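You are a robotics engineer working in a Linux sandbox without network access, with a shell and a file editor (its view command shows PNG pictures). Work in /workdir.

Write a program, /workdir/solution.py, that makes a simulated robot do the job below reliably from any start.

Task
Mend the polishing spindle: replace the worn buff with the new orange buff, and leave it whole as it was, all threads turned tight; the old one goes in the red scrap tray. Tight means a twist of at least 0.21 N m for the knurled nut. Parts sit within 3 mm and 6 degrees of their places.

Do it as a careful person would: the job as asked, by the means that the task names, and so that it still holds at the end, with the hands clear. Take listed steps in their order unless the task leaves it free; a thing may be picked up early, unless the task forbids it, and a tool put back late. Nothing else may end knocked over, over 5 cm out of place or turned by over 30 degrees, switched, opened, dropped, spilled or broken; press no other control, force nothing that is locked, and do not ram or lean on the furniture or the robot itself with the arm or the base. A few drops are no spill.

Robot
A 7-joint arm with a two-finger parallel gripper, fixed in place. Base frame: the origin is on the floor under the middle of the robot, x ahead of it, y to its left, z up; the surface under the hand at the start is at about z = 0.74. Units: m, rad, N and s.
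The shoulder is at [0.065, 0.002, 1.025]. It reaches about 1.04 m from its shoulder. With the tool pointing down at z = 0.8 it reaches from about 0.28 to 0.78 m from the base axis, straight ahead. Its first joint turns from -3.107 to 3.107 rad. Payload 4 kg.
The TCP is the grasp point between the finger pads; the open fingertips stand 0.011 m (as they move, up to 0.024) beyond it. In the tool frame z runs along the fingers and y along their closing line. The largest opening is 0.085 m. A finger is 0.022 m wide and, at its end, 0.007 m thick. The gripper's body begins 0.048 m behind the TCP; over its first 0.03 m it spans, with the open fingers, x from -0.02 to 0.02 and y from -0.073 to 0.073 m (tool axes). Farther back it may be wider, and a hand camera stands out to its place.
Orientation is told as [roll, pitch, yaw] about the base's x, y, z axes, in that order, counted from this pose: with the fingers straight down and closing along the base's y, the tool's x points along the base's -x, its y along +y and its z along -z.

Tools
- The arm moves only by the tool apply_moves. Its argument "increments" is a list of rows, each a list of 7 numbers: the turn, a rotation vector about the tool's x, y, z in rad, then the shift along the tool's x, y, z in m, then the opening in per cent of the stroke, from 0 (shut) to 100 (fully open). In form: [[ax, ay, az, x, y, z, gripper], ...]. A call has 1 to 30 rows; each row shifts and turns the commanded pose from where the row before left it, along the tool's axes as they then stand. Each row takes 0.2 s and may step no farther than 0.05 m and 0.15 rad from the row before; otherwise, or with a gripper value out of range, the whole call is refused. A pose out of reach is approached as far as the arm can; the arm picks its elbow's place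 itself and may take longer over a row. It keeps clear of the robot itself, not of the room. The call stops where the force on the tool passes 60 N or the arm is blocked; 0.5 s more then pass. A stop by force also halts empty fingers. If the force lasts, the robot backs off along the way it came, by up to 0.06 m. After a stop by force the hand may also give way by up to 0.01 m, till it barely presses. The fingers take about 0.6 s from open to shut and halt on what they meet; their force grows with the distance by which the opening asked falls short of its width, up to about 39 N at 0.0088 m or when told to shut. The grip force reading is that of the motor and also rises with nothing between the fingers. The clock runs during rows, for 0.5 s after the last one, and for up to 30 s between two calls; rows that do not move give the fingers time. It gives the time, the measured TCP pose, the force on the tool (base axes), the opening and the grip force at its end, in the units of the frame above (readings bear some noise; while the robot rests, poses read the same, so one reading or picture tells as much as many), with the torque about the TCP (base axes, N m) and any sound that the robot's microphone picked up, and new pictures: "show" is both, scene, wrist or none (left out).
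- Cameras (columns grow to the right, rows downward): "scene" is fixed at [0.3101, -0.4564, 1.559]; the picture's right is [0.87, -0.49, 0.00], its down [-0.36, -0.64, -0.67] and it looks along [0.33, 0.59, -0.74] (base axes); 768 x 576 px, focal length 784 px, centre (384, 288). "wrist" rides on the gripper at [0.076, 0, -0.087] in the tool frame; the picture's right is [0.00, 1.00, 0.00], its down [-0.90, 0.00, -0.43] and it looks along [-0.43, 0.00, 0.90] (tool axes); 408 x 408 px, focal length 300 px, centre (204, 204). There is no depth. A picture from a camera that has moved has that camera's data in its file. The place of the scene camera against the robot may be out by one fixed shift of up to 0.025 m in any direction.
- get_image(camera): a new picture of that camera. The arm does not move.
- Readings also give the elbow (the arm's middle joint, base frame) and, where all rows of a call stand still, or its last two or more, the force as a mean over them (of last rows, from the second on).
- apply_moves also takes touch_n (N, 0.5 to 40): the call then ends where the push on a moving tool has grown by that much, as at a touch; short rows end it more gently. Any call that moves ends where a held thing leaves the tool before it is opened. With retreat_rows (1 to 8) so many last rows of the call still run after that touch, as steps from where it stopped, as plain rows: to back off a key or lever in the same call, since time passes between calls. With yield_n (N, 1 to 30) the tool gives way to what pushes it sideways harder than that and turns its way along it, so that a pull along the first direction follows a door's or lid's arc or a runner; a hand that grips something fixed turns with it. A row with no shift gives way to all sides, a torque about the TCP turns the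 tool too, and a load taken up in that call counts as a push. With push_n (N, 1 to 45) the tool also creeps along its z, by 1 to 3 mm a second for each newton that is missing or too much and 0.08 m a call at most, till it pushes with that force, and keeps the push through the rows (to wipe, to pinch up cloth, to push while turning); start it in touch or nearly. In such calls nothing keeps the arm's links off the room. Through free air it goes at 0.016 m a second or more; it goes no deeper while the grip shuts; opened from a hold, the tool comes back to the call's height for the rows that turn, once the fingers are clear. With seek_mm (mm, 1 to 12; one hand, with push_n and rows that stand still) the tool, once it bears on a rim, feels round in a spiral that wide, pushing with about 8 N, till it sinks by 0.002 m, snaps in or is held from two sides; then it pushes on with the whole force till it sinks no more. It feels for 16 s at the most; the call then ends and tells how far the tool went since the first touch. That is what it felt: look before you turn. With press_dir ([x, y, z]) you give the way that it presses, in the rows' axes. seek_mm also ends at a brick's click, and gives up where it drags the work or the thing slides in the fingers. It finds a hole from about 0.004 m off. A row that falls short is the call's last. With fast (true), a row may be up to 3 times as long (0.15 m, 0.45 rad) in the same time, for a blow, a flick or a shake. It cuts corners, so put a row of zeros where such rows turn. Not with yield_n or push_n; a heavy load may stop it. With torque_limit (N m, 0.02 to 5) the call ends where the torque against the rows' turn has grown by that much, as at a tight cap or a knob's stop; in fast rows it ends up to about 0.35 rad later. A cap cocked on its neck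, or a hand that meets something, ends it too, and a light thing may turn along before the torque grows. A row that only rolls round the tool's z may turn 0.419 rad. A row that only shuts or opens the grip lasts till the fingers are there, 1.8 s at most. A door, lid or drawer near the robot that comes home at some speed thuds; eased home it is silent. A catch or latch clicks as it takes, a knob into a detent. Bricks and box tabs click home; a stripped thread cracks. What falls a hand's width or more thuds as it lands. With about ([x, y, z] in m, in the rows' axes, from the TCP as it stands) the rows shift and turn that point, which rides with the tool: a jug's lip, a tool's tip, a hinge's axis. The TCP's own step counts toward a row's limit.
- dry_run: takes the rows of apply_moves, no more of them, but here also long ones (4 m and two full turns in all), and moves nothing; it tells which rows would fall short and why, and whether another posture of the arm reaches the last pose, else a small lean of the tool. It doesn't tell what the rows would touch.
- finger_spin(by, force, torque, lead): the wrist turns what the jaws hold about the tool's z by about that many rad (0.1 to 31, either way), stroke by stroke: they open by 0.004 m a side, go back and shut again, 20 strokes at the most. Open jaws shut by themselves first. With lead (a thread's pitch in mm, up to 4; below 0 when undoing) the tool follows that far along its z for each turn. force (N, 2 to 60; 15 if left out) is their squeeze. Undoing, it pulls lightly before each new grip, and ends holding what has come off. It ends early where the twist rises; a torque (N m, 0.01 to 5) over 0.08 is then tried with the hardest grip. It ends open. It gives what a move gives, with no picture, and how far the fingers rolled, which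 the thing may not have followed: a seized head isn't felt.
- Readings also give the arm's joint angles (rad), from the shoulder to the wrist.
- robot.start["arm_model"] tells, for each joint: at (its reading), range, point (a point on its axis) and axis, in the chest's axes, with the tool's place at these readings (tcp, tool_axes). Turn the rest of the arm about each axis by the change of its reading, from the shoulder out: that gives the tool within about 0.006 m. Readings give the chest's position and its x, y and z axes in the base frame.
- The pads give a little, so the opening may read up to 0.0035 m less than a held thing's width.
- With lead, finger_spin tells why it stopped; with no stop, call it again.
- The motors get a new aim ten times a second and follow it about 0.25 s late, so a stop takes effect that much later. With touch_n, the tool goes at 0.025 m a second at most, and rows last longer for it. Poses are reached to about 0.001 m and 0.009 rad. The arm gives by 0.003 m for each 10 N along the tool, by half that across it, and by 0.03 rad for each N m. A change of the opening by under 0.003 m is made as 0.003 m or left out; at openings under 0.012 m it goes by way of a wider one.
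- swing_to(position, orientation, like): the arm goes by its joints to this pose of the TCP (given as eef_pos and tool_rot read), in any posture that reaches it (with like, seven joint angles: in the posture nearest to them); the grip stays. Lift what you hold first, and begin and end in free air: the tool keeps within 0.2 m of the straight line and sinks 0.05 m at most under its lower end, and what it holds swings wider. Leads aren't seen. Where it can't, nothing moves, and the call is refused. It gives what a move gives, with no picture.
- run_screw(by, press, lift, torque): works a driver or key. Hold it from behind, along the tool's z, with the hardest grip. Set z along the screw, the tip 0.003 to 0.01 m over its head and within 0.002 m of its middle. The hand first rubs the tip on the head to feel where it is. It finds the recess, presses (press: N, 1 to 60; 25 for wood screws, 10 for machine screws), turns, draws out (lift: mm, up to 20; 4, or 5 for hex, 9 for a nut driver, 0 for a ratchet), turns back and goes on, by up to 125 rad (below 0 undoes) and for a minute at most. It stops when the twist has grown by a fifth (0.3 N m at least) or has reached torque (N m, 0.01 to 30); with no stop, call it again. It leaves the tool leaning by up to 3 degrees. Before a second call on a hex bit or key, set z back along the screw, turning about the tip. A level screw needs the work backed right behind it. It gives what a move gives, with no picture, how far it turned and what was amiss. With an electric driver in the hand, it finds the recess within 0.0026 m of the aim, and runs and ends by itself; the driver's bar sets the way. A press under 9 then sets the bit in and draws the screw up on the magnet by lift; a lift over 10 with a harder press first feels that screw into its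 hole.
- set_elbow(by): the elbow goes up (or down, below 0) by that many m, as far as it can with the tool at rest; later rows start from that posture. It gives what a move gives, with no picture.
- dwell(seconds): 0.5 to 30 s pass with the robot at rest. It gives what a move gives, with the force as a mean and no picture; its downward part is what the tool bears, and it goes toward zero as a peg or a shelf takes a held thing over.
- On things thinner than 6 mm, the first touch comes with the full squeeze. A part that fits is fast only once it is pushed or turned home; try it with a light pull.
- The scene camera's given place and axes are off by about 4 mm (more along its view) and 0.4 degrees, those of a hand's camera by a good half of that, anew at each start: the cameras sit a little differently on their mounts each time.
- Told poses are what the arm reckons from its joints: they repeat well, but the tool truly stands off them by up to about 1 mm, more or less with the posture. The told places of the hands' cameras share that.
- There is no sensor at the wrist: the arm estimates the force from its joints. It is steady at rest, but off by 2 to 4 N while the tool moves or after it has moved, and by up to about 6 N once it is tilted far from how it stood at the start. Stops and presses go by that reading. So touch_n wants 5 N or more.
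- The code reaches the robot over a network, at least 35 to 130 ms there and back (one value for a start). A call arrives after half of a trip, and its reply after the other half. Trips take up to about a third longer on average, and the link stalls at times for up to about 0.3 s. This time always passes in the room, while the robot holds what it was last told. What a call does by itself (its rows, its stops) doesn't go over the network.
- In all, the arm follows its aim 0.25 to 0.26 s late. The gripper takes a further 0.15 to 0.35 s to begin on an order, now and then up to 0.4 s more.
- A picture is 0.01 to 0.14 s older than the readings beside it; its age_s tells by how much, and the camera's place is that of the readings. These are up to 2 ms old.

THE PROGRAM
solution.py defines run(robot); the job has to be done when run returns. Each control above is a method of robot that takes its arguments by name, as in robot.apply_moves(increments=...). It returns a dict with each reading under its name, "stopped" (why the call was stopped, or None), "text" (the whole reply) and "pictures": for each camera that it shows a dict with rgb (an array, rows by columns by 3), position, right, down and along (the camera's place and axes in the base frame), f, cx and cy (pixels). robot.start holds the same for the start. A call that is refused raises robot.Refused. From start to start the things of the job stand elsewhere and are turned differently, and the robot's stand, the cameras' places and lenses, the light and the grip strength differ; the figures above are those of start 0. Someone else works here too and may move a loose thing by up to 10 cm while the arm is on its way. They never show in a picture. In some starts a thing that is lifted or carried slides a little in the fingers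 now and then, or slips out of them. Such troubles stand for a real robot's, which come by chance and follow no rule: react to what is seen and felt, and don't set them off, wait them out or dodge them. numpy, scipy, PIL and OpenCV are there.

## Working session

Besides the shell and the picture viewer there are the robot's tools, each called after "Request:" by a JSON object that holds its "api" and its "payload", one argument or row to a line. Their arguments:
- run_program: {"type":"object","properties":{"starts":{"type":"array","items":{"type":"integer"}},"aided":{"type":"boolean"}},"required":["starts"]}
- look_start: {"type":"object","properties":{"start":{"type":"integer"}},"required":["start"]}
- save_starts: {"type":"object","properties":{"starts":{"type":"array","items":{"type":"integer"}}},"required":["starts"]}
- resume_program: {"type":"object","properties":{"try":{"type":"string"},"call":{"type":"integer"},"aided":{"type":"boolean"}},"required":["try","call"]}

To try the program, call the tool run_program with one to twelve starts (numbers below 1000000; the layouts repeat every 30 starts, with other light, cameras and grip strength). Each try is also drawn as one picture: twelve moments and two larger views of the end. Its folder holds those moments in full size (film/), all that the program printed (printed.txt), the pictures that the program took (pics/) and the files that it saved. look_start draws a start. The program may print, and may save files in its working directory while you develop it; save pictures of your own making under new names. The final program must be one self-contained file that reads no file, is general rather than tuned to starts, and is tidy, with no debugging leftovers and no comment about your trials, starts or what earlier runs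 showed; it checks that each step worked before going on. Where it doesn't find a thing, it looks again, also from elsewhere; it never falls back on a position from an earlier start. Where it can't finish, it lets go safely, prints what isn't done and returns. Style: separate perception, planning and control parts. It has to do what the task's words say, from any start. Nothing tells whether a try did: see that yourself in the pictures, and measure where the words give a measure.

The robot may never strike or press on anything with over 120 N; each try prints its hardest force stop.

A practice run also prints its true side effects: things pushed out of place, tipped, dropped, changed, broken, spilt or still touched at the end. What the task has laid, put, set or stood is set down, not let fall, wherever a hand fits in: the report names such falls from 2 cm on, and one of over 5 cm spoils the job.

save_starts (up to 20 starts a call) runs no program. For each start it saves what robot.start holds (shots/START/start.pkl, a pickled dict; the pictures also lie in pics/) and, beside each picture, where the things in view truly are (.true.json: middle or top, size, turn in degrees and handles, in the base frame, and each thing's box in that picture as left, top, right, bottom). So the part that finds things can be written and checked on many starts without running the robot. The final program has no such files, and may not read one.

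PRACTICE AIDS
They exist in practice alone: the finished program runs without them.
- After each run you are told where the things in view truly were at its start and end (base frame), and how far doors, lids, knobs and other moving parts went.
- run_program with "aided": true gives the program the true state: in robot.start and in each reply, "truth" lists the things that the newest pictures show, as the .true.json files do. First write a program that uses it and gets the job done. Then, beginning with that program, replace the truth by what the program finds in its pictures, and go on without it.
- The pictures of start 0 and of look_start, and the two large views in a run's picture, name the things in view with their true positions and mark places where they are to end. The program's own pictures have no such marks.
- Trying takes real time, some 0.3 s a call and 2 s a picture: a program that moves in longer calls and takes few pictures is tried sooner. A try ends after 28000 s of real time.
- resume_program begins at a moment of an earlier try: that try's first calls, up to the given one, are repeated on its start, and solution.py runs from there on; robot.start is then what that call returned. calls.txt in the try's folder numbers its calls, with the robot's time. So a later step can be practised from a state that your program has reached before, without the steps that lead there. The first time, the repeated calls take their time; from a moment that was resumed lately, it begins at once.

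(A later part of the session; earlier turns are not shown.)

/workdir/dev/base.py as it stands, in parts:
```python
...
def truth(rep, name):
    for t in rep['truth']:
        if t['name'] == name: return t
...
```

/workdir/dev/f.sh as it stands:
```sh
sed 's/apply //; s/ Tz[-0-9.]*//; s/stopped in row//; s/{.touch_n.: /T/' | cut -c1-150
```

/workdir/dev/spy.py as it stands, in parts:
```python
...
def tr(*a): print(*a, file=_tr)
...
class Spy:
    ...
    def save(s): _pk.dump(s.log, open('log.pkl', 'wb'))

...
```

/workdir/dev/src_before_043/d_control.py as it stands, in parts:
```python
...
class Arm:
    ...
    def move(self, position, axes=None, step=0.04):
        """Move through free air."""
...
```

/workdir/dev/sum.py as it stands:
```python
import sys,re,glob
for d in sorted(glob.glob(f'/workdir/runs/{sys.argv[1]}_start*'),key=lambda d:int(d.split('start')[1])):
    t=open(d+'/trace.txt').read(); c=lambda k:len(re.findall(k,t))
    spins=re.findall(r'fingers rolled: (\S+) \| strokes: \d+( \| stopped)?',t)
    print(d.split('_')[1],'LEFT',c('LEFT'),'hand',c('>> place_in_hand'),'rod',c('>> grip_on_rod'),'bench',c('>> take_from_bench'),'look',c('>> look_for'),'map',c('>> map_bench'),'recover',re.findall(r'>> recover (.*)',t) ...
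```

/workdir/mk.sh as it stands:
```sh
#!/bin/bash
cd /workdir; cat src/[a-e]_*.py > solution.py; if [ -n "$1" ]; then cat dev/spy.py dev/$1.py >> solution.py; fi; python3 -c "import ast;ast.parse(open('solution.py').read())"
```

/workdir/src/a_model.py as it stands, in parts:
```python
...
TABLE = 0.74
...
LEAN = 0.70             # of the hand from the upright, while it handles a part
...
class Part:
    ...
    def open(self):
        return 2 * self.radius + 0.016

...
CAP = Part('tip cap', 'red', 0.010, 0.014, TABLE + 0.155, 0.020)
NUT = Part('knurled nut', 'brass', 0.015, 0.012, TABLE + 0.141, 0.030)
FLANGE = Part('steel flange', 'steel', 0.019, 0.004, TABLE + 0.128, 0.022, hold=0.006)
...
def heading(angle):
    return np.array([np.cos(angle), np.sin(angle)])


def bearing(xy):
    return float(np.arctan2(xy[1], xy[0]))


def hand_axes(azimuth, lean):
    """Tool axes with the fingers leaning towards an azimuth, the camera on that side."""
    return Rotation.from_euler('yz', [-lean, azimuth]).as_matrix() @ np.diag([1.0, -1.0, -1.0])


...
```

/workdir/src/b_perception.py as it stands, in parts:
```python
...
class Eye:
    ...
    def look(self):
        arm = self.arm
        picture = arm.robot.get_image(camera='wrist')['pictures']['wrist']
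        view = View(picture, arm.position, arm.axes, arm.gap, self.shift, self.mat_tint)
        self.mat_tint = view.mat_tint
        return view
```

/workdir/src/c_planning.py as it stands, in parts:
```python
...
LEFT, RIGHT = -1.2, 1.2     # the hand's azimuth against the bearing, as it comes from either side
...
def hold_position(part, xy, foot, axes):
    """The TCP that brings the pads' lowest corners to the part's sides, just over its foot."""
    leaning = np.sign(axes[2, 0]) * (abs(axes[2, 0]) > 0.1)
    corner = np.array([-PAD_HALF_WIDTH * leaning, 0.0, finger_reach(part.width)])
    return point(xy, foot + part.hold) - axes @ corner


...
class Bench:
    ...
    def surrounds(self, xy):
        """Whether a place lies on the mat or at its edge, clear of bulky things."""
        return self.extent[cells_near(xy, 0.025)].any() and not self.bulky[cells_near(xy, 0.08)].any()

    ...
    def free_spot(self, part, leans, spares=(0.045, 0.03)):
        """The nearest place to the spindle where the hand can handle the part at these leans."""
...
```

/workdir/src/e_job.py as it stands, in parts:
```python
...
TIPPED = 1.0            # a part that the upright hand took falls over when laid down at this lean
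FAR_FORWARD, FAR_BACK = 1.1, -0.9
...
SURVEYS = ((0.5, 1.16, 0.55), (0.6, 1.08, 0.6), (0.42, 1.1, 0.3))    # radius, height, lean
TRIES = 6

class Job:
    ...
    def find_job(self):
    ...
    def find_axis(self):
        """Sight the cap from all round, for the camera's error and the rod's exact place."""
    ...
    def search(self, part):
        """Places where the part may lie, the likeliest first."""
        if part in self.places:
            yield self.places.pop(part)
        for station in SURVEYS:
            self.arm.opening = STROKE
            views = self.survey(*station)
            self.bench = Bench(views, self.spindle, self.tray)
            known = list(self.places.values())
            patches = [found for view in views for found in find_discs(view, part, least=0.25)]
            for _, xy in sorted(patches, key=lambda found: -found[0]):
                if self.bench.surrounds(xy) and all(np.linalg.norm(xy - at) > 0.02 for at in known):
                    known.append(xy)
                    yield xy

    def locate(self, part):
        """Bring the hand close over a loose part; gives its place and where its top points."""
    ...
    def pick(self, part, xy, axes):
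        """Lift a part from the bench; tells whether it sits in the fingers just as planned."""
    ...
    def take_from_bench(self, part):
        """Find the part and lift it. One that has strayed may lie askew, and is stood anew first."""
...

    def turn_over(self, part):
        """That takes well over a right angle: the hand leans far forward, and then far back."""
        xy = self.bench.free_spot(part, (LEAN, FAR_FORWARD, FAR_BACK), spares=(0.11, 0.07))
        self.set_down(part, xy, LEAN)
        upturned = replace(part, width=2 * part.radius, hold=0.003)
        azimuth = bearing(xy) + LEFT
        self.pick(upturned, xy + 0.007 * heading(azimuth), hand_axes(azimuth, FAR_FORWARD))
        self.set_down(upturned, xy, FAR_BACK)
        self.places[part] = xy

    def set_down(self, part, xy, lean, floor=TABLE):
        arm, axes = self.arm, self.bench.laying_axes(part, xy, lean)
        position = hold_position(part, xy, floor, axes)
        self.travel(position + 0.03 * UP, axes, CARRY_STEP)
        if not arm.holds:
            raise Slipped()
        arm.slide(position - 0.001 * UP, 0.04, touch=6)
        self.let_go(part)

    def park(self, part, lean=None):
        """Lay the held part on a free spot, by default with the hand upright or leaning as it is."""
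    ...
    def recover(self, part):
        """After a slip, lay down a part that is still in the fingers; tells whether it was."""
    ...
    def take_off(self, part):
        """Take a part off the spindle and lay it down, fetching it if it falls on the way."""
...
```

Request:
{"api": "run_program", "payload": {
  "starts": [14,7,3,16,20,24],
  "aided": true
}}

```text
start 14: the program ran to its end; ended at 1695 s after 1008 calls; force stops 0; side effects: buff worn was dropped, not set down; picture: runs/044_start14/film.png
truly, at the start (base frame, m): new orange buff middle [0.74, -0.1, 0.748], turned -12.0 degrees; yellow buff middle [0.645, 0.06, 0.83], turned -90.0 degrees; white buff middle [0.645, 0.06, 0.86], turned -90.0 degrees; steel flange middle [0.645, 0.06, 0.874], turned -90.0 degrees; knurled nut middle [0.645, 0.06, 0.887], turned -90.0 degrees; red tip cap middle [0.645, 0.06, 0.905], turned -90.0 degrees; worn buff middle [0.645, 0.06, 0.8], turned -90.0 degrees; red scrap tray top [0.705, 0.28, 0.744], turned -90.0 degrees
truly, at the end (base frame, m): new orange buff middle [0.645, 0.06, 0.8], turned 0.0 degrees; yellow buff middle [0.645, 0.06, 0.83], turned -137.0 degrees; white buff middle [0.645, 0.06, 0.86], turned -92.0 degrees; steel flange middle [0.645, 0.06, 0.874], turned -47.0 degrees; knurled nut middle [0.645, 0.06, 0.887], turned 110.0 degrees; red tip cap middle [0.535, 0.189, 0.749], turned -59.0 degrees; worn buff middle [0.704, 0.279, 0.752], turned -66.0 degrees; red scrap tray top [0.707, 0.28, 0.744], turned -89.0 degrees; scrap tray middle [0.707, 0.28, 0.754], turned -89.0 degrees
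Stopped: the tip cap does not come to stand upright. Not done: put on the tip cap; check that the worn buff is still in the tray

start 7: the program ran to its end; ended at 992 s after 681 calls; force stops 0; side effects: buff worn was dropped, not set down; picture: runs/044_start7/film.png
truly, at the start (base frame, m): new orange buff middle [0.579, -0.125, 0.748], turned -155.0 degrees; yellow buff middle [0.595, 0.01, 0.83], turned -90.0 degrees; white buff middle [0.595, 0.01, 0.86], turned -90.0 degrees; steel flange middle [0.595, 0.01, 0.874], turned -90.0 degrees; knurled nut middle [0.595, 0.01, 0.887], turned -90.0 degrees; red tip cap middle [0.595, 0.01, 0.905], turned -90.0 degrees; worn buff middle [0.595, 0.01, 0.8], turned -90.0 degrees; red scrap tray top [0.655, 0.23, 0.744], turned -90.0 degrees
truly, at the end (base frame, m): steel flange middle [0.468, -0.204, 0.746], turned -123.0 degrees; knurled nut middle [0.461, 0.07, 0.746], turned -135.0 degrees; worn buff middle [0.654, 0.234, 0.752], turned -68.0 degrees; red scrap tray top [0.655, 0.23, 0.744], turned -90.0 degrees; leaflet middle [0.826, -0.115, 0.873], turned -89.0 degrees; red tape gun middle [0.569, -0.516, 0.769], turned 10.0 degrees
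Stopped: the steel flange does not go on the rod. Not done: put on the steel flange; put on the knurled nut; tighten the nut; put on the tip cap; check that the worn buff is still in the tray

start 3: the program ran to its end; ended at 793 s after 469 calls; force stops 0; side effects: none; picture: runs/044_start3/film.png
truly, at the start (base frame, m): new orange buff middle [0.544, -0.197, 0.748], turned -91.0 degrees; yellow buff middle [0.645, -0.04, 0.83], turned -90.0 degrees; white buff middle [0.645, -0.04, 0.86], turned -90.0 degrees; steel flange middle [0.645, -0.04, 0.874], turned -90.0 degrees; knurled nut middle [0.645, -0.04, 0.887], turned -90.0 degrees; red tip cap middle [0.645, -0.04, 0.905], turned -90.0 degrees; worn buff middle [0.645, -0.04, 0.8], turned -90.0 degrees; red scrap tray top [0.705, 0.18, 0.744], turned -90.0 degrees
truly, at the end (base frame, m): new orange buff middle [0.544, -0.197, 0.748], turned -91.0 degrees; black spacer middle [0.551, 0.091, 0.747], turned -23.0 degrees; yellow buff middle [0.478, 0.214, 0.748], turned -60.0 degrees; black spacer middle [0.462, 0.126, 0.747], turned -70.0 degrees; white buff middle [0.494, -0.042, 0.748], turned -90.0 degrees; steel flange middle [0.47, 0.047, 0.746], turned -164.0 degrees; knurled nut middle [0.542, 0.15, 0.746], turned 160.0 degrees; red tip cap middle [0.534, 0.067, 0.749], turned -84.0 degrees; worn buff middle [0.645, -0.04, 0.8], turned -89.0 degrees; red scrap tray top [0.705, 0.18, 0.744], turned -90.0 degrees; red tape gun middle [0.619, -0.566, 0.769], turned 10.0 degrees
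Stopped: the lower spacer is not to be found. Not done: take off the lower spacer; take off the worn buff; put the worn buff in the tray; put on the new buff; put on the lower spacer; put on the yellow buff; put on the upper spacer; put on the white buff; put on the steel flange; put on the knurled nut; tighten the nut; put on the tip cap; check that the worn buff is still in the tray

start 16: the program ran to its end; ended at 1122 s after 729 calls; force stops 0; side effects: none; picture: runs/044_start16/film.png
truly, at the start (base frame, m): new orange buff middle [0.693, -0.056, 0.748], turned -17.0 degrees; yellow buff middle [0.545, 0.11, 0.83], turned -90.0 degrees; white buff middle [0.545, 0.11, 0.86], turned -90.0 degrees; steel flange middle [0.545, 0.11, 0.874], turned -90.0 degrees; knurled nut middle [0.545, 0.11, 0.887], turned -90.0 degrees; red tip cap middle [0.545, 0.11, 0.905], turned -90.0 degrees; worn buff middle [0.545, 0.11, 0.8], turned -90.0 degrees; red scrap tray top [0.605, 0.33, 0.744], turned -90.0 degrees
truly, at the end (base frame, m): new orange buff middle [0.545, 0.11, 0.8], turned 77.0 degrees; yellow buff middle [0.545, 0.11, 0.83], turned -97.0 degrees; black spacer middle [0.763, 0.179, 0.747], turned -86.0 degrees; white buff middle [0.453, 0.311, 0.748], turned -68.0 degrees; steel flange middle [0.398, 0.174, 0.746], turned -78.0 degrees; knurled nut middle [0.382, 0.262, 0.746], turned -3.0 degrees; red tip cap middle [0.444, 0.232, 0.749], turned -82.0 degrees; worn buff middle [0.606, 0.325, 0.752], turned -73.0 degrees; red scrap tray top [0.605, 0.33, 0.744], turned -90.0 degrees
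Stopped: the upper spacer is not to be found. Not done: put on the upper spacer; put on the white buff; put on the steel flange; put on the knurled nut; tighten the nut; put on the tip cap; check that the worn buff is still in the tray

start 20: the program ran to its end; ended at 1521 s after 927 calls; force stops 0; side effects: none; picture: runs/044_start20/film.png
truly, at the start (base frame, m): new orange buff middle [0.614, -0.085, 0.748], turned -40.0 degrees; yellow buff middle [0.545, 0.06, 0.83], turned -90.0 degrees; white buff middle [0.545, 0.06, 0.86], turned -90.0 degrees; steel flange middle [0.545, 0.06, 0.874], turned -90.0 degrees; knurled nut middle [0.545, 0.06, 0.887], turned -90.0 degrees; red tip cap middle [0.545, 0.06, 0.905], turned -90.0 degrees; worn buff middle [0.545, 0.06, 0.8], turned -90.0 degrees; red scrap tray top [0.605, 0.28, 0.744], turned -90.0 degrees
truly, at the end (base frame, m): new orange buff middle [0.545, 0.06, 0.8], turned 162.0 degrees; yellow buff middle [0.545, 0.06, 0.83], turned -42.0 degrees; white buff middle [0.545, 0.06, 0.86], turned -81.0 degrees; steel flange middle [0.545, 0.06, 0.874], turned 42.0 degrees; knurled nut middle [0.545, 0.06, 0.887], turned 142.0 degrees; red tip cap middle [0.545, 0.06, 0.905], turned -1.0 degrees; worn buff middle [0.601, 0.276, 0.752], turned -61.0 degrees; red scrap tray top [0.605, 0.28, 0.744], turned -90.0 degrees; scrap tray middle [0.605, 0.28, 0.754], turned -90.0 degrees

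start 24: the program ran to its end; ended at 1334 s after 779 calls; force stops 0; side effects: buff worn was dropped, not set down; picture: runs/044_start24/film.png
truly, at the start (base frame, m): new orange buff middle [0.421, -0.174, 0.748], turned -121.0 degrees; yellow buff middle [0.545, 0.01, 0.83], turned -90.0 degrees; white buff middle [0.545, 0.01, 0.86], turned -90.0 degrees; steel flange middle [0.545, 0.01, 0.874], turned -90.0 degrees; knurled nut middle [0.545, 0.01, 0.887], turned -90.0 degrees; red tip cap middle [0.545, 0.01, 0.905], turned -90.0 degrees; worn buff middle [0.545, 0.01, 0.8], turned -90.0 degrees; red scrap tray top [0.605, 0.23, 0.744], turned -90.0 degrees
truly, at the end (base frame, m): new orange buff middle [0.545, 0.01, 0.8], turned -97.0 degrees; yellow buff middle [0.545, 0.01, 0.83], turned 157.0 degrees; black spacer middle [0.545, 0.01, 0.845], turned 79.0 degrees; white buff middle [0.545, 0.01, 0.86], turned 103.0 degrees; steel flange middle [0.545, 0.01, 0.874], turned -117.0 degrees; knurled nut middle [0.545, 0.01, 0.887], turned 171.0 degrees; red tip cap middle [0.545, 0.01, 0.905], turned -89.0 degrees; worn buff middle [0.603, 0.229, 0.752], turned -67.0 degrees; red scrap tray top [0.605, 0.23, 0.744], turned -90.0 degrees; scrap tray middle [0.605, 0.23, 0.754], turned -90.0 degrees
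```

```bash
cd /workdir; for s in 14 7 3 16 20 24; do echo $s: $(grep DROPPED runs/044_start$s/trace.txt | cut -c12- | tr '\n' ','); done; python3 dev/sum.py 044 | cut -c1-250; awk '/>> put_on tip cap/{f=1} f' runs/044_start14/trace.txt | grep -v "swing\|fit r" | grep -B1 "^>> \(let_go\|pick\|locate\|turn\)\|^<< \(pick\|locate\)" | sh dev/f.sh | sed 's/F\[[^]]*\]//' | head -90
```

```text
14: tip cap,steel flange,yellow buff,worn buff,knurled nut,tip cap,
7: lower spacer,worn buff,steel flange,steel flange,
3: knurled nut,steel flange,steel flange,lower spacer,
16: lower spacer,new buff,
20: white buff,lower spacer,new buff,yellow buff,steel flange,steel flange,tip cap,
24: knurled nut,white buff,upper spacer,worn buff,yellow buff,
start3 LEFT 2 hand 0 rod 9 bench 4 look 0 map 0 recover ['knurled nut', 'steel flange', 'steel flange', 'lower spacer'] tray 0 ['pop', 'thud', 'thud', 'thud', 'thud'] spin  
start7 LEFT 9 hand 8 rod 14 bench 12 look 0 map 0 recover ['lower spacer', 'worn buff', 'steel flange', 'steel flange', 'steel flange', 'steel flange', 'steel flange', 'steel flange'] tray 1 ['pop', 'thud', 'thud', 'thud', 'thud', 'thud', 'thud'] spi
start14 LEFT 8 hand 10 rod 14 bench 14 look 0 map 0 recover ['tip cap', 'steel flange', 'yellow buff', 'worn buff', 'knurled nut', 'tip cap', 'tip cap'] tray 1 ['pop', 'thud', 'thud', 'thud', 'thud', 'thud', 'thud', 'thud'] spin 15.7 12.6 10.8! 0.0! 
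start16 LEFT 10 hand 6 rod 13 bench 11 look 0 map 0 recover ['knurled nut', 'lower spacer', 'new buff', 'new buff', 'new buff', 'new buff', 'upper spacer', 'upper spacer'] tray 1 ['pop', 'thud', 'thud', 'thud', 'thud'] spin  
start20 LEFT 8 hand 12 rod 16 bench 15 look 0 map 0 recover ['steel flange', 'white buff', 'white buff', 'lower spacer', 'new buff', 'yellow buff', 'steel flange', 'steel flange', 'tip cap'] tray 2 ['pop', 'thud', 'thud', 'thud', 'thud', 'thud', 'thu
start24 LEFT 7 hand 11 rod 12 bench 13 look 0 map 0 recover ['knurled nut', 'white buff', 'upper spacer', 'worn buff', 'yellow buff', 'yellow buff'] tray 2 ['pop', 'thud', 'thud', 'thud', 'thud', 'thud', 'thud', 'snap'] spin 16.2 15.7 7.2! 0.0! 
>> take_from_bench tip cap
>> locate tip cap
--
<< red_anyway False
<< locate (array([0.5417, 0.1824]), array([0., 0., 1.]))
>> pick tip cap [0.5417 0.1824] 
--
#721 t1234 n3  p[0.5371, 0.1872, 0.8078]  g19.6/39.3 red ti[0.542, 0.182, 0.79] t0
<< pick True
--
#724 t1239 n1  p[0.6196, 0.0924, 0.9638]  g0.0/28.7 red ti[0.423, 0.385, 0.75] t179
>> let_go tip cap
--
>> take_from_bench tip cap
>> locate tip cap
--
<< red_anyway False
<< locate (array([0.422 , 0.3853]), array([-0., -0., -1.]))
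>> pick tip cap [0.422  0.3853] 
--
#751 t1276 n3  p[0.4147, 0.3837, 0.8078]  g20.0/38.0 red ti[0.422, 0.385, 0.79] t178
<< pick True
>> turn_over tip cap
--
#755 t1284 n8 T6} p[0.5206, 0.2983, 0.7675]  g20.0/39.0 red ti[0.527, 0.293, 0.75] t178
>> let_go tip cap
--
#757 t1288 n10  p[0.5205, 0.2979, 0.9636]  g35.5/0.1 red ti[0.526, 0.294, 0.749] t180
>> pick tip cap [0.5314 0.2895] 
--
#763 t1296 n3  p[0.519, 0.2996, 0.8044]  g19.6/39.0 red ti[0.527, 0.293, 0.79] t180
<< pick True
--
#767 t1306 n8 T6} p[0.5352, 0.2867, 0.7663]  g19.6/38.5 red ti[0.523, 0.297, 0.763] t65
>> let_go tip cap
--
#769 t1310 n10  p[0.5355, 0.2861, 0.9637]  g36.3/0.1 red ti[0.503, 0.311, 0.749] t180
>> locate tip cap
--
<< red_anyway False
<< locate (array([0.5033, 0.3114]), array([-0., -0., -1.]))
>> pick tip cap [0.5033 0.3114] 
--
#790 t1341 n3  p[0.4969, 0.316, 0.8082]  g19.6/38.3 red ti[0.503, 0.311, 0.79] t180
<< pick True
>> turn_over tip cap
--
#792 t1344 n8 T6} p[0.5204, 0.2988, 0.7672]  g19.6/39.1 red ti[0.526, 0.294, 0.749] t180
>> let_go tip cap
--
#794 t1348 n10  p[0.5208, 0.2987, 0.964]  g35.5/0.0 red ti[0.527, 0.294, 0.749] t180
>> pick tip cap [0.5314 0.2895] 
--
#800 t1356 n3  p[0.5187, 0.3, 0.8041]  g19.6/39.2 red ti[0.526, 0.293, 0.79] t180
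<< pick True
--
#804 t1367 n8 T6} p[0.5353, 0.2864, 0.7659]  g19.6/39.3 red ti[0.522, 0.297, 0.763] t66
>> let_go tip cap
--
#806 t1371 n10  p[0.5352, 0.2853, 0.9651]  g35.5/0.0 red ti[0.505, 0.31, 0.749] t180
>> locate tip cap
--
<< red_anyway False
<< locate (array([0.5054, 0.3095]), array([-0., -0., -1.]))
>> pick tip cap [0.5054 0.3095] 
--
#816 t1383 n3  p[0.5, 0.3136, 0.8079]  g20.0/38.7 red ti[0.506, 0.309, 0.789] t180
<< pick True
>> turn_over tip cap
--
#821 t1388 n1 T6} p[0.5209, 0.2989, 0.768]  g20.0/39.2 red ti[0.527, 0.294, 0.749] t180
>> let_go tip cap
--
#823 t1394 n11  p[0.52, 0.2997, 0.9636]  g36.3/0.0 red ti[0.526, 0.294, 0.749] t180
>> pick tip cap [0.5314 0.2895] 
--
#829 t1402 n3  p[0.519, 0.3001, 0.804]  g20.0/38.7 red ti[0.526, 0.294, 0.789] t178
<< pick True
--
#832 t1408 n1  p[0.5272, 0.2939, 0.9638]  g0.0/31.1 red ti[0.448, 0.237, 0.75] t90
>> let_go tip cap
--
>> take_from_bench tip cap
>> locate tip cap
--
<< red_anyway False
<< locate (array([0.4476, 0.2376]), array([-0.766 , -0.6428,  0.    ]))
>> pick tip cap [0.4476 0.2376] 
--
#863 t1456 n3  p[0.4474, 0.2378, 0.8054]  g19.6/38.8 red ti[0.447, 0.237, 0.79] t90
```

```bash
cd /workdir; F() { grep -v "swing\|fit r" | grep -B1 "^>> \(let_go\|pick\|locate\|turn\|recover\|thread\)\|^<< \(pick\|locate\|place\)\|DROP" | grep -v '^--\|red_anyway'| sh dev/f.sh | sed 's/F\[[^]]*\]//'; }; awk '/^#863 /{f=1} f' runs/044_start14/trace.txt | F | head -14; echo ======; awk '/>> put_on steel/{f=1} f' runs/044_start7/trace.txt | F | head -70
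```

```text
#863 t1456 n3  p[0.4474, 0.2378, 0.8054]  g19.6/38.8 red ti[0.447, 0.237, 0.79] t90
<< pick True
#868 t1467 n8 T6} p[0.5322, 0.2006, 0.7632]  g19.6/39.1 red ti[0.541, 0.19, 0.755] t147
>> let_go tip cap
#870 t1471 n11  p[0.5321, 0.2005, 0.9655]  g36.3/0.2 red ti[0.537, 0.195, 0.749] t180
>> locate tip cap
<< locate (array([0.5369, 0.1951]), array([-0., -0., -1.]))
>> pick tip cap [0.5369 0.1951] 
#880 t1481 n3  p[0.5323, 0.2004, 0.8075]  g20.0/39.0 red ti[0.537, 0.194, 0.79] t178
<< pick True
>> turn_over tip cap
#884 t1490 n8 T6} p[0.5209, 0.299, 0.7675]  g20.0/39.1 red ti[0.527, 0.294, 0.75] t178
>> let_go tip cap
#886 t1493 n10  p[0.5203, 0.2997, 0.9646]  g35.5/0.1 
======
>> take_from_bench steel flange
>> locate steel flange
#477 t697 n1  p[0.4179, 0.1482, 0.8012]  g54.0/0.0 steel [0.421, 0.142, 0.746] t0
<< locate (array([0.4225, 0.1427]), array([0., 0., 1.]))
>> pick steel flange [0.4225 0.1427] 
#483 t703 n3  p[0.4176, 0.1478, 0.8121]  g21.6/38.9 steel [0.421, 0.142, 0.787] t0
<< pick True
>> thread_on steel flange 0.868
#485 t708 n15  p[0.549, 0.0492, 0.9647]  g85.2/0.1 heard: thud | steel [0.503, 0.081, 0.746] t180
!! DROPPED steel flange
>> recover steel flange
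#486 t710 n1  p[0.549, 0.0492, 0.9647]  g0.0/30.1 steel [0.503, 0.081, 0.746] t180
>> let_go steel flange
>> take_from_bench steel flange
>> locate steel flange
#507 t741 n1  p[0.4987, 0.0828, 0.8013]  g54.0/0.2 steel [0.503, 0.081, 0.746] t180
<< locate (array([0.5051, 0.0816]), array([0., 0., 1.]))
>> pick steel flange [0.5051 0.0816] 
#513 t747 n3  p[0.4979, 0.0842, 0.8118]  g37.6/38.7 steel [0.504, 0.081, 0.786] t179
<< pick False
>> turn_over steel flange
#519 t758 n1 T6} p[0.4772, -0.1797, 0.7718]  g37.6/39.1  1: TOUCH; the commanded pose now lies on the row's line, as far along as th
>> let_go steel flange
#521 t761 n10  p[0.4764, -0.1796, 0.9643]  g54.9/0.1 steel [0.475, -0.186, 0.746] t180
>> pick steel flange [ 0.478 -0.193] 
#527 t769 n3  p[0.4779, -0.1775, 0.8036]  g37.6/38.6 steel [0.476, -0.186, 0.786] t180
<< pick True
#529 t773 n9  p[0.4772, -0.1883, 0.9631]  g84.8/0.1 heard: thud | steel [0.477, -0.21, 0.746] t180
!! DROPPED steel flange
>> recover steel flange
#530 t774 n1  p[0.4772, -0.1884, 0.9631]  g0.0/28.1 steel [0.477, -0.21, 0.746] t180
>> let_go steel flange
>> take_from_bench steel flange
>> locate steel flange
#552 t808 n1  p[0.4783, -0.2037, 0.8011]  g54.0/0.1 steel [0.477, -0.21, 0.746] t180
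<< locate (array([ 0.4778, -0.2108]), array([0., 0., 1.]))
>> pick steel flange [ 0.4778 -0.2108] 
#558 t814 n3  p[0.4777, -0.2031, 0.8113]  g37.6/38.5 steel [0.476, -0.209, 0.786] t180
<< pick False
>> turn_over steel flange
#562 t820 n1  p[0.4865, -0.1788, 0.801]  g0.0/30.9 steel [0.483, -0.187, 0.746] t180
>> recover steel flange
#563 t820 n1  p[0.4865, -0.1788, 0.801]  g0.0/31.0 steel [0.483, -0.187, 0.746] t180
>> let_go steel flange
>> take_from_bench steel flange
>> locate steel flange
#584 t854 n1  p[0.4849, -0.1809, 0.8014]  g54.3/0.1 steel [0.483, -0.187, 0.746] t180
<< locate (array([ 0.4847, -0.1877]), array([0., 0., 1.]))
>> pick steel flange [ 0.4847 -0.1877] 
#590 t861 n3  p[0.4848, -0.1796, 0.8114]  g36.8/38.2 steel [0.484, -0.186, 0.786] t180
<< pick False
>> turn_over steel flange
#595 t866 n1 T6} p[0.4781, -0.1791, 0.7719]  g36.8/38.3 steel [0.477, -0.186, 0.746] t180
>> let_go steel flange
#597 t870 n10  p[0.4779, -0.1788, 0.9651]  g53.6/0.1 steel [0.477, -0.186, 0.746] t180
>> pick steel flange [ 0.478 -0.193] 
#603 t878 n3  p[0.4774, -0.1785, 0.803]  g36.8/39.2 steel [0.476, -0.187, 0.786] t180
<< pick True
#607 t886 n7  p[0.4777, -0.1961, 0.7943]  g0.0/30.9 steel [0.477, -0.18, 0.746] t180
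>> recover steel flange
#608 t887 n1  p[0.4776, -0.1962, 0.7949]  g0.0/31.8 steel [0.477, -0.18, 0.746] t180
>> let_go steel flange
>> take_from_bench steel flange
>> locate steel flange
#629 t922 n1  p[0.4787, -0.1734, 0.8015]  g54.3/0.0 steel [0.477, -0.18, 0.746] t180
<< locate (array([ 0.4779, -0.1809]), array([0., 0., 1.]))
>> pick steel flange [ 0.4779 -0.1809] 
#635 t928 n3  p[0.4774, -0.1738, 0.8115]  g36.8/38.6 steel [0.477, -0.18, 0.787] t180
<< pick False
>> turn_over steel flange
```

```bash
cd /workdir; awk '/^#553 /{f=1} /^#563 /{f=0} /^#598 /{f=1} /^#608 /{f=0} /^#635 /{f=1}  f' runs/044_start7/trace.txt | grep -v "swing\|fit r" | sh dev/f.sh | grep -v "^>> \(take_p\|set_d\)"| head -75
```

```text
#598 t871 n3  p[0.4778, -0.1781, 0.9642] F[-2.5, -3.9, -1.4] g53.6/0.0 steel [0.477, -0.186, 0.746] t180
#599 t873 n5  p[0.4786, -0.1786, 0.7819] F[-2.2, -0.7, -1.8] g53.6/0.0 steel [0.477, -0.186, 0.746] t180
#600 t874 n3 T7} p[0.4778, -0.1783, 0.7725] F[-2.9, -2.2, -1.4] g53.6/0.0 steel [0.477, -0.186, 0.746] t180
#601 t875 n3 T7} p[0.4777, -0.1776, 0.7632] F[-3.2, -2.0, -1.2] g53.6/0.1 steel [0.477, -0.186, 0.746] t180
#602 t877 n1  p[0.4778, -0.1775, 0.7632] F[-3.3, -2.0, -1.5] g36.8/39.3 steel [0.476, -0.186, 0.747] t180
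#603 t878 n3  p[0.4774, -0.1785, 0.803] F[-3.4, -2.5, -2.0] g36.8/39.2 steel [0.476, -0.187, 0.786] t180
<< pick True
#604 t880 n7  p[0.4757, -0.1788, 0.9473] F[-3.0, -2.0, -1.8] g17.5/2.8 heard: thud |  7: LEFT | steel [0.477, -0.18, 0.747] t176
#605 t880 n1  p[0.4775, -0.179, 0.9645] F[-2.1, -0.6, -0.4] g0.0/31.0 steel [0.477, -0.18, 0.746] t180
#606 t884 n15  p[0.4774, -0.1972, 0.9643] F[2.2, 0.3, -3.4] g0.0/31.7 steel [0.477, -0.18, 0.746] t180
#607 t886 n7  p[0.4777, -0.1961, 0.7943] F[2.7, 1.5, -2.5] g0.0/30.9 steel [0.477, -0.18, 0.746] t180
>> recover steel flange
#635 t928 n3  p[0.4774, -0.1738, 0.8115] F[-1.2, -1.3, -2.0] g36.8/38.6 steel [0.477, -0.18, 0.787] t180
<< pick False
>> turn_over steel flange
#636 t929 n1  p[0.4783, -0.179, 0.8012] F[-2.1, -1.2, -0.5] g36.8/39.3 steel [0.477, -0.185, 0.776] t180
#637 t931 n8 T6} p[0.4785, -0.1791, 0.7713] F[-0.4, -1.7, 2.4] g36.8/39.0 steel [0.477, -0.185, 0.747] t180
>> let_go steel flange
#638 t932 n1  p[0.4781, -0.1788, 0.7699] F[-1.3, -1.3, 0.1] g53.6/0.1 steel [0.477, -0.185, 0.746] t180
#639 t935 n10  p[0.4781, -0.1786, 0.9635] F[-2.0, -1.7, -1.3] g53.6/0.0 steel [0.477, -0.185, 0.746] t180
>> pick steel flange [ 0.478 -0.193] 
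#640 t936 n3  p[0.4777, -0.1781, 0.9642] F[-3.0, -2.7, -1.4] g53.6/0.0 steel [0.477, -0.185, 0.746] t180
#641 t938 n5  p[0.4778, -0.1778, 0.7823] F[-2.7, -1.2, -0.5] g53.6/0.2 steel [0.477, -0.185, 0.746] t180
#642 t939 n3 T7} p[0.4787, -0.1778, 0.7721] F[-3.8, -1.4, -0.9] g53.6/0.0 steel [0.477, -0.185, 0.746] t180
#643 t940 n3 T7} p[0.4784, -0.1779, 0.7629] F[-4.1, -1.4, -1.4] g53.6/0.0 steel [0.477, -0.185, 0.746] t180
#644 t941 n1  p[0.4784, -0.1779, 0.7628] F[-4.4, -1.4, -1.4] g36.4/38.4 steel [0.477, -0.185, 0.747] t180
#645 t942 n3  p[0.478, -0.1783, 0.8026] F[-2.1, -1.0, -3.9] g36.4/38.7 steel [0.477, -0.185, 0.786] t180
<< pick True
#646 t944 n7  p[0.4775, -0.1777, 0.9645] F[-3.6, -1.8, -1.9] g0.0/30.0 heard: thud |  7: LEFT | steel [0.425, -0.299, 0.755] t123
>> recover steel flange
#647 t945 n1  p[0.4775, -0.1778, 0.9646] F[-3.7, -1.7, -1.8] g0.0/30.6 steel [0.436, -0.288, 0.746] t180
>> let_go steel flange
#648 t946 n1  p[0.4775, -0.1778, 0.9645] F[-3.7, -1.6, -1.9] g54.3/0.1 steel [0.436, -0.288, 0.746] t180
#649 t947 n1  p[0.4775, -0.1778, 0.9645] F[-3.6, -1.5, -1.9] g54.3/0.1 steel [0.436, -0.288, 0.746] t180
<< recover False
>> grip_on_rod steel flange 0.868
#650 t949 n6  p[0.5937, 0.0164, 0.9641] F[-1.3, -2.9, 0.1] g54.3/0.1 steel [0.436, -0.288, 0.746] t180
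#651 t952 n12 T9} p[0.5934, 0.0158, 0.9168] F[-1.9, -1.9, 1.1] g54.3/0.1 steel [0.436, -0.288, 0.746] t180
#652 t953 n2 T9} p[0.5938, 0.016, 0.9113] F[-2.1, -1.7, 1.4] g54.3/0.0 steel [0.436, -0.288, 0.746] t180
#653 t954 n2 T9} p[0.5936, 0.0159, 0.9048] F[-2.9, -1.5, 0.5] g54.3/0.1 steel [0.436, -0.288, 0.746] t180
#654 t955 n2 T9} p[0.594, 0.0151, 0.8998] F[-3.2, -2.2, 0.0] g54.3/0.1 steel [0.436, -0.288, 0.746] t180
#655 t956 n1  p[0.5939, 0.0152, 0.8999] F[-3.7, -1.8, 1.1] g10.0/38.6 steel [0.436, -0.288, 0.746] t180
#656 t958 n1  p[0.5939, 0.0153, 0.8997] F[-2.4, -1.6, -0.3] g54.0/0.0 steel [0.436, -0.288, 0.746] t180
<< grip_on_rod False
>> take_from_bench steel flange
>> locate steel flange
#657 t959 n5  p[0.5935, 0.015, 1.0438] F[-2.0, -2.1, -1.0] g85.2/0.1 steel [0.436, -0.288, 0.746] t180
#665 t976 n14  p[0.4363, -0.2836, 0.9657] F[-1.5, -0.4, -1.4] g54.0/0.1 steel [0.436, -0.288, 0.746] t180
#666 t977 n4  p[0.4358, -0.2841, 0.8307] F[-2.7, -1.2, -0.7] g54.0/0.1 steel [0.436, -0.288, 0.746] t180
#668 t978 n1  p[0.4387, -0.2829, 0.8014] F[-1.4, -1.8, -0.9] g54.0/0.0 steel [0.436, -0.288, 0.746] t180
<< locate (array([ 0.4352, -0.2905]), array([0., 0., 1.]))
>> pick steel flange [ 0.4352 -0.2905] 
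#670 t979 n1  p[0.4367, -0.2828, 0.792] F[-0.9, -1.2, -1.6] g54.0/0.2 steel [0.436, -0.288, 0.746] t180
#671 t980 n3 T7} p[0.4367, -0.2838, 0.7819] F[-0.9, -1.4, -1.6] g54.0/0.0 steel [0.436, -0.288, 0.746] t180
#672 t981 n3 T7} p[0.4369, -0.2838, 0.772] F[-1.7, -1.8, -0.7] g54.0/0.0 steel [0.436, -0.288, 0.746] t180
#673 t983 n1  p[0.4368, -0.2837, 0.772] F[-1.9, -1.9, -0.7] g38.0/39.2 steel [0.435, -0.288, 0.747] t180
#674 t984 n3  p[0.4369, -0.2839, 0.8121] F[-1.6, -0.4, -1.9] g38.0/39.2 steel [0.435, -0.288, 0.787] t180
<< pick False
>> turn_over steel flange
#675 t986 n7  p[0.4372, -0.2832, 0.9644] F[-2.0, -0.2, -3.0] g38.0/38.4 steel [0.435, -0.287, 0.939] t180
#676 t988 n5  p[0.4746, -0.1896, 0.9635] F[-2.3, -1.8, -0.2] g26.8/0.0 heard: thud |  5: LEFT | steel [0.468, -0.204, 0.746] t0
>> recover steel flange
#677 t988 n1  p[0.4747, -0.1894, 0.9636] F[-2.1, -2.0, 0.0] g0.0/31.8 steel [0.468, -0.204, 0.746] t0
>> let_go steel flange
#678 t990 n1  p[0.4747, -0.1894, 0.9636] F[-2.1, -2.0, 0.1] g54.3/0.0 steel [0.468, -0.204, 0.746] t0
#679 t990 n1  p[0.4747, -0.1894, 0.9636] F[-2.2, -2.1, -0.1] g54.3/0.1 steel [0.468, -0.204, 0.746] t0
<< recover False
>> clear_hands
#680 t992 n1  p[0.4747, -0.1894, 0.9636] F[-2.3, -2.0, -0.1] g85.2/0.1 steel [0.468, -0.204, 0.746] t0
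#681 t992 n2  p[0.4742, -0.1898, 1.0152] F[-1.1, -1.8, -1.3] g85.2/0.1 steel [0.468, -0.204, 0.746] t0
```

```bash
cd /workdir; awk '/DROPPED lower/{f=1} f' runs/044_start3/trace.txt | grep -v "swing" | sh dev/f.sh | sed 's/F\[[^]]*\]//' | cut -c1-90 | awk '/take_from/{f=1} f' | head -24; grep -n "swing" runs/044_start3/trace.txt | tail -12 | cut -c1-20 | tr '\n' ' '; echo; grep "^>> set_down" runs/044_start3/trace.txt; echo ====; F() { grep -v "swing\|fit r" | grep -B1 "^>> \(let_go\|pick\|locate\|turn\|recover\|thread\)\|^<< \(pick\|locate\|place\)\|DROP" | grep -v '^--\|red_anyway\|take_from\|>> locate\|>> place_in'| sh dev/f.sh | sed 's/F\[[^]]*\]//'; }; awk '/>> put_on new/{f=1} /put_on lower/{f=0} /put_on upper/{f=1} f' runs/044_start16/trace.txt | F | grep -v "^<< locate\|^>> pick\|<< pick"| head -70
```

```text
>> take_from_bench lower spacer
>> locate lower spacer
#355 t602 n8  p[0.6436, -0.0346, 1.0445]  g84.8/0.1 black [0.551, 0.091, 0.747] t180
>> take_posture
#363 t619 n15  p[0.3882, -0.3395, 0.9646]  g42.5/0.1 black [0.551, 0.091, 0.747] t180
#364 t622 n4  p[0.3865, -0.3399, 0.8269]  g42.5/0.0 black [0.551, 0.091, 0.747] t180
   fit r13.0 z0.754 at [ 0.3805 -0.3507] moved [-3.5 -0.7] r13.51 s0.08
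   fit r13.0 z0.754 at [ 0.3805 -0.3507] moved [-3.5 -0.7] r13.51 s0.08
   fit r13.0 z0.762 at [ 0.3813 -0.3479] moved [-2.7  2.1] r12.78 s0.04
   fit r13.0 z0.770 at [ 0.3802 -0.3484] moved [-3.8  1.6] r12.73 s0.07
#366 t624 n4  p[0.3867, -0.3404, 0.9637]  g42.5/0.1 
#367 t628 n13  p[0.3816, 0.1662, 0.9651]  g42.5/0.0 
#368 t630 n4  p[0.3817, 0.1674, 0.8283]  g42.5/0.0 
   fit r13.0 z0.754 at [0.3804 0.1381] moved [-3.6 -1.9] r14.47 s0.25
   fit r13.0 z0.754 at [0.3804 0.1381] moved [-3.6 -1.9] r14.47 s0.25
   fit r13.0 z0.762 at [0.3793 0.1353] moved [-4.7 -4.7] r15.03 s0.22
   fit r13.0 z0.770 at [0.3796 0.1367] moved [-4.4 -3.3] r14.20 s0.20
#370 t632 n4  p[0.3811, 0.1675, 0.9647]  g42.5/0.1 black [0.462, 0.126, 0.747] t0
#371 t634 n3  p[0.3809, 0.284, 0.964]  g42.5/0.0 black [0.462, 0.126, 0.747] t0
#372 t635 n4  p[0.3801, 0.2832, 0.8269]  g42.5/0.0 black [0.462, 0.126, 0.747] t0
   fit r13.0 z0.754 at [0.3813 0.2575] moved [-2.7 -4.5] r13.55 s0.24
   fit r13.0 z0.754 at [0.3813 0.2575] moved [-2.7 -4.5] r13.55 s0.24
   fit r13.0 z0.762 at [0.3799 0.2575] moved [-4.1 -4.5] r14.56 s0.21
   fit r13.0 z0.770 at [0.3798 0.2585] moved [-4.2 -3.5] r13.89 s0.23
473:#356 t606 swing  474:#358 t608 swing  475:#360 t611 swing  477:#362 t614 swing  535:#391 t666 swing  536:#393 t668 swing  537:#395 t672 swing  539:#397 t675 swing  606:#432 t736 swing  607:#434 t739 swing  608:#436 t740 swing  610:#438 t743 swing  
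>> set_down tip cap [0.542 0.078] 0.7
>> set_down knurled nut [0.574 0.142] 0.0
>> set_down knurled nut [0.542 0.15 ] 0.7
>> set_down knurled nut [0.542 0.15 ] 0.7
>> set_down steel flange [0.47  0.102] 0.7
>> set_down steel flange [0.486 0.246] 0.7
>> set_down steel flange [0.486 0.246] -0.9
>> set_down steel flange [0.47  0.046] 0.7
>> set_down steel flange [0.47  0.046] 0.7
>> set_down white buff [ 0.494 -0.042] 0.7
>> set_down upper spacer [0.462 0.126] 0.7
>> set_down yellow buff [0.478 0.214] 0.7
>> set_down lower spacer [0.59  0.214] 0.7
====
#321 t542 n1  p[0.6916, -0.0531, 0.7945]  g68.4/0.0 new or[0.693, -0.056, 0.748] t0
#328 t548 n3  p[0.6921, -0.0526, 0.8047]  g48.4/2.7 new or[0.693, -0.057, 0.788] t1
>> thread_on new buff 0.792
#330 t554 n15  p[0.5848, 0.0681, 0.9638]  g85.2/0.1 heard: thud | new or[0.589, 0.062, 0.761] t12
!! DROPPED new buff
>> recover new buff
#331 t556 n1  p[0.5848, 0.0681, 0.9638]  g43.7/0.0 new or[0.589, 0.062, 0.761] t12
>> let_go new buff
#359 t599 n1  p[0.5896, 0.0553, 0.7943]  g67.9/0.0 new or[0.589, 0.062, 0.761] t12
#363 t603 n3 T7} p[0.5882, 0.0516, 0.7833]  g68.4/0.0  3: TOUCH; the commanded pose now lies on the row's line, as far along as the t
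>> recover new buff
#365 t606 n8  p[0.5865, 0.0519, 0.8346]  g43.2/0.1  3: LEFT | new or[0.587, 0.063, 0.761] t12
>> let_go new buff
#394 t654 n1  p[0.5888, 0.0552, 0.7956]  g67.9/0.1 new or[0.587, 0.063, 0.761] t12
#397 t657 n3 T7} p[0.5897, 0.0549, 0.7861]  g68.4/0.4  3: TOUCH; the commanded pose now lies on the row's line, as far along as the t
>> recover new buff
#402 t668 n7  p[0.4201, -0.0135, 0.7938]  g43.2/0.0 new or[0.589, 0.065, 0.761] t12
>> let_go new buff
#430 t713 n1  p[0.5899, 0.0582, 0.7947]  g68.4/0.1 new or[0.589, 0.065, 0.761] t12
#433 t716 n3 T7} p[0.5936, 0.0584, 0.7872]  g68.4/0.1  3: TOUCH; the commanded pose now lies on the row's line, as far along as the 
>> recover new buff
#435 t720 n8  p[0.591, 0.0574, 0.9371]  g42.8/0.0 heard: thud |  7: LEFT | new or[0.661, -0.006, 0.767] t77
>> let_go new buff
#477 t790 n1  p[0.7273, -0.1205, 0.7937]  g67.9/0.1 new or[0.73, -0.114, 0.765] t90
#486 t802 n3  p[0.7299, -0.1155, 0.8013]  g47.3/2.5 new or[0.73, -0.115, 0.803] t90
#491 t813 n8 T6} p[0.6876, 0.2154, 0.7614]  g47.3/2.4 new or[0.687, 0.217, 0.764] t33
>> let_go new buff
#493 t817 n11  p[0.6875, 0.2164, 0.9642]  g67.9/0.1 new or[0.681, 0.223, 0.748] t0
#497 t820 n1  p[0.6783, 0.2276, 0.7942]  g67.9/0.1 new or[0.681, 0.223, 0.748] t0
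#504 t827 n3  p[0.6788, 0.2268, 0.8047]  g47.5/2.7 new or[0.681, 0.223, 0.787] t0
#508 t832 n1 T6} p[0.6915, 0.2093, 0.7637]  g47.5/2.7  1: LEFT | new or[0.694, 0.206, 0.748] t0
>> let_go new buff
#510 t836 n11  p[0.6927, 0.2088, 0.9643]  g68.4/0.0 new or[0.694, 0.206, 0.748] t0
#513 t838 n1  p[0.692, 0.2096, 0.795]  g68.4/0.0 new or[0.694, 0.206, 0.748] t0
#520 t845 n3  p[0.6917, 0.2089, 0.8042]  g48.0/1.5 new or[0.694, 0.205, 0.788] t0
>> thread_on new buff 0.792
<< place_in_hand [0.5469 0.1085]
<< place_in_hand [0.5455 0.1099]
#539 t867 n1 T9} p[0.5423, 0.1136, 0.8156]  g48.0/2.2 new or[0.545, 0.11, 0.8] t0
>> let_go new buff
#607 t944 n1  p[0.4104, 0.1037, 0.7973]  g42.0/0.1 black [0.412, 0.097, 0.747] t0
#613 t950 n3  p[0.4076, 0.1029, 0.8071]  g25.2/40.8 black [0.411, 0.097, 0.787] t0
>> thread_on upper spacer 0.838
>> recover upper spacer
#622 t962 n9 T6} p[0.6743, 0.2117, 0.7672]  g25.2/41.2 black [0.678, 0.206, 0.747] t0
>> let_go upper spacer
#627 t969 n1  p[0.6759, 0.2112, 0.7975]  g42.0/0.0 black [0.679, 0.206, 0.747] t0
#633 t975 n3  p[0.6747, 0.2105, 0.8066]  g25.2/41.0 black [0.678, 0.206, 0.786] t0
>> thread_on upper spacer 0.838
#635 t979 n7  p[0.5509, 0.1228, 0.9633]  g0.0/33.0 heard: thud |  7: LEFT | black [0.757, 0.171, 0.748] t173
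>> recover upper spacer
#636 t980 n1  p[0.551, 0.1229, 0.9635]  g0.0/33.3 black [0.763, 0.179, 0.747] t180
>> let_go upper spacer
```

```bash
cd /workdir; python3 - <<'EOF'
def sub(path, old, new):
    s = open(path).read(); assert s.count(old) == 1, (path, old, s.count(old)); open(path, 'w').write(s.replace(old, new))
E='src/e_job.py'
sub(E,'TRIES = 6','TRIES = 9')
sub(E,'''            known = list(self.places.values())
''','''            taken = [(at, 0.02 if other.colour == part.colour else 0.008)
                     for other, at in self.places.items()]
''')
sub(E,'''                if self.bench.surrounds(xy) and all(np.linalg.norm(xy - at) > 0.02 for at in known):
                    known.append(xy)
''','''                if self.bench.surrounds(xy) and all(np.linalg.norm(xy - at) > r for at, r in taken):
                    taken.append((xy, 0.02))
''')
s=open(E).read(); a=s.index('    def turn_over(self, part):'); b=s.index('    def set_down(')
s=s[:a]+'''    def turn_over(self, part):
        """Lay a part that is held upside down on its side, by leaning the hand far back.

        The flange would fall back: it is first gripped anew, with the hand leaning far forward.
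        """
        xy = self.bench.free_spot(part, (LEAN, FAR_FORWARD, FAR_BACK), spares=(0.11, 0.07))
        azimuth, held = bearing(xy) + LEFT, part
        if part is FLANGE:
            self.set_down(part, xy, LEAN)
            held = replace(part, width=2 * part.radius, hold=0.001)
            self.pick(held, xy + 0.004 * heading(azimuth), hand_axes(azimuth, FAR_FORWARD))
            axes = hand_axes(azimuth, FAR_BACK)
            self.arm.move(hold_position(held, xy, TABLE + 0.04, axes), axes)
        self.set_down(held, xy, FAR_BACK)
        self.places[part] = xy

'''+s[b:]
open(E,'w').write(s)
EOF
ls dev; cat dev/t7.py; cat runs/032_start19/calls.txt | head -5
```

```text
base.py
col.py
crop.py
drops.py
f.sh
geo.py
ja.py
kin.py
lifts.py
m0.png
m1.png
m2.png
m3.png
m4.png
mont.py
moved.py
nat.py
o1.py
o2.py
o3.py
o4.py
o5.py
o6.py
o7.py
o8.py
off.py
reach.py
spy.py
src_before_043
st0.py
sum.py
t1.py
t2.py
t3.py
t4.py
t5.py
t6.py
t7.py
t8.py
t_collect.py
thr.py
top.py
v.png
z0.png
z1.png
def run(robot):
    spy = Spy(robot); j = Job(spy); arm = j.arm
    j.spindle = np.array([0.5448, -0.04]); j.axis = {UPRIGHT: j.spindle}
    def yaw(n='knurled nut'): return spy.truth[n]['yaw'] % 360
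    def z(): return spy.truth['knurled nut']['centre'][2]
    arm.opening = NUT.open
    total = 0
    for stroke in range(6):
        arm.grip(NUT.open); arm.unwind(-SWING); j.straddle_nut(z() - 0.006); arm.grip(0)
        y0 = yaw(); arm.push(arm.aim + 0.0045 * UP); z0 = arm.position[2]
        if z() < 0.8945:
            arm.roll(2 * SWING); total += (yaw() - y0) % 360; print('stroke', y0, yaw(), z(), total); continue
        out = []
        for k in range(23):
            arm.roll(np.radians(10), step=0.1); out.append('%.0f:%.3f' % (yaw(), z()))
            if z() > 0.8975: break
        total += (yaw() - y0) % 360; print(y0, ' '.join(out), total)
        if z() > 0.8975: break
    arm.grip(NUT.open)
1 1.3 s apply_moves
2 2.0 s apply_moves
3 10.8 s swing_to
4 10.8 s get_image
5 13.1 s swing_to
```

```bash
cd /workdir; cat > dev/t9.py <<'EOF'
def run(robot):
    spy = Spy(robot); j = Job(spy); arm = j.arm
    def say(what, n):
        j.eye.look(); t = spy.truth[n]; print(what, t['centre'], 'tilt', t.get('tilt'), 'call', spy.n); tr('!!', what)
    def retry(f):
        for _ in range(5):
            try: return f()
            except Slipped: print('slipped'); j.recover(j.gripped)
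    try:
        j.find_job(); j.find_axis(); j.take_off(CAP)
        j.take_from_bench(CAP); j.park(CAP, TIPPED); say('leaned', 'red tip cap')
        j.take_from_bench(CAP) if 0 else None
        xy, top = j.locate(CAP); j.pick(CAP, xy, arm.aim_axes); j.turn_over(CAP); say('laid', 'red tip cap')
        xy, top = j.locate(CAP); print(top)
        if top[2] == 0:
            j.pick(CAP, xy, hand_axes(bearing(-top), 0.0)); j.park(CAP, TIPPED); say('upside down', 'red tip cap')
        retry(lambda: (j.take_from_bench(CAP), j.park(CAP))); say('righted', 'red tip cap')
        j.take_off(NUT); j.take_off(FLANGE)
        retry(lambda: (j.take_from_bench(FLANGE), j.turn_over(FLANGE))); say('upside down', 'steel flange')
        retry(lambda: (j.take_from_bench(FLANGE), j.park(FLANGE))); say('righted', 'steel flange')
    except (Trouble, Slipped) as e: print('TROUBLE', repr(e))
    finally: spy.save()
EOF
./mk.sh t9
```

```text
(no output)
```

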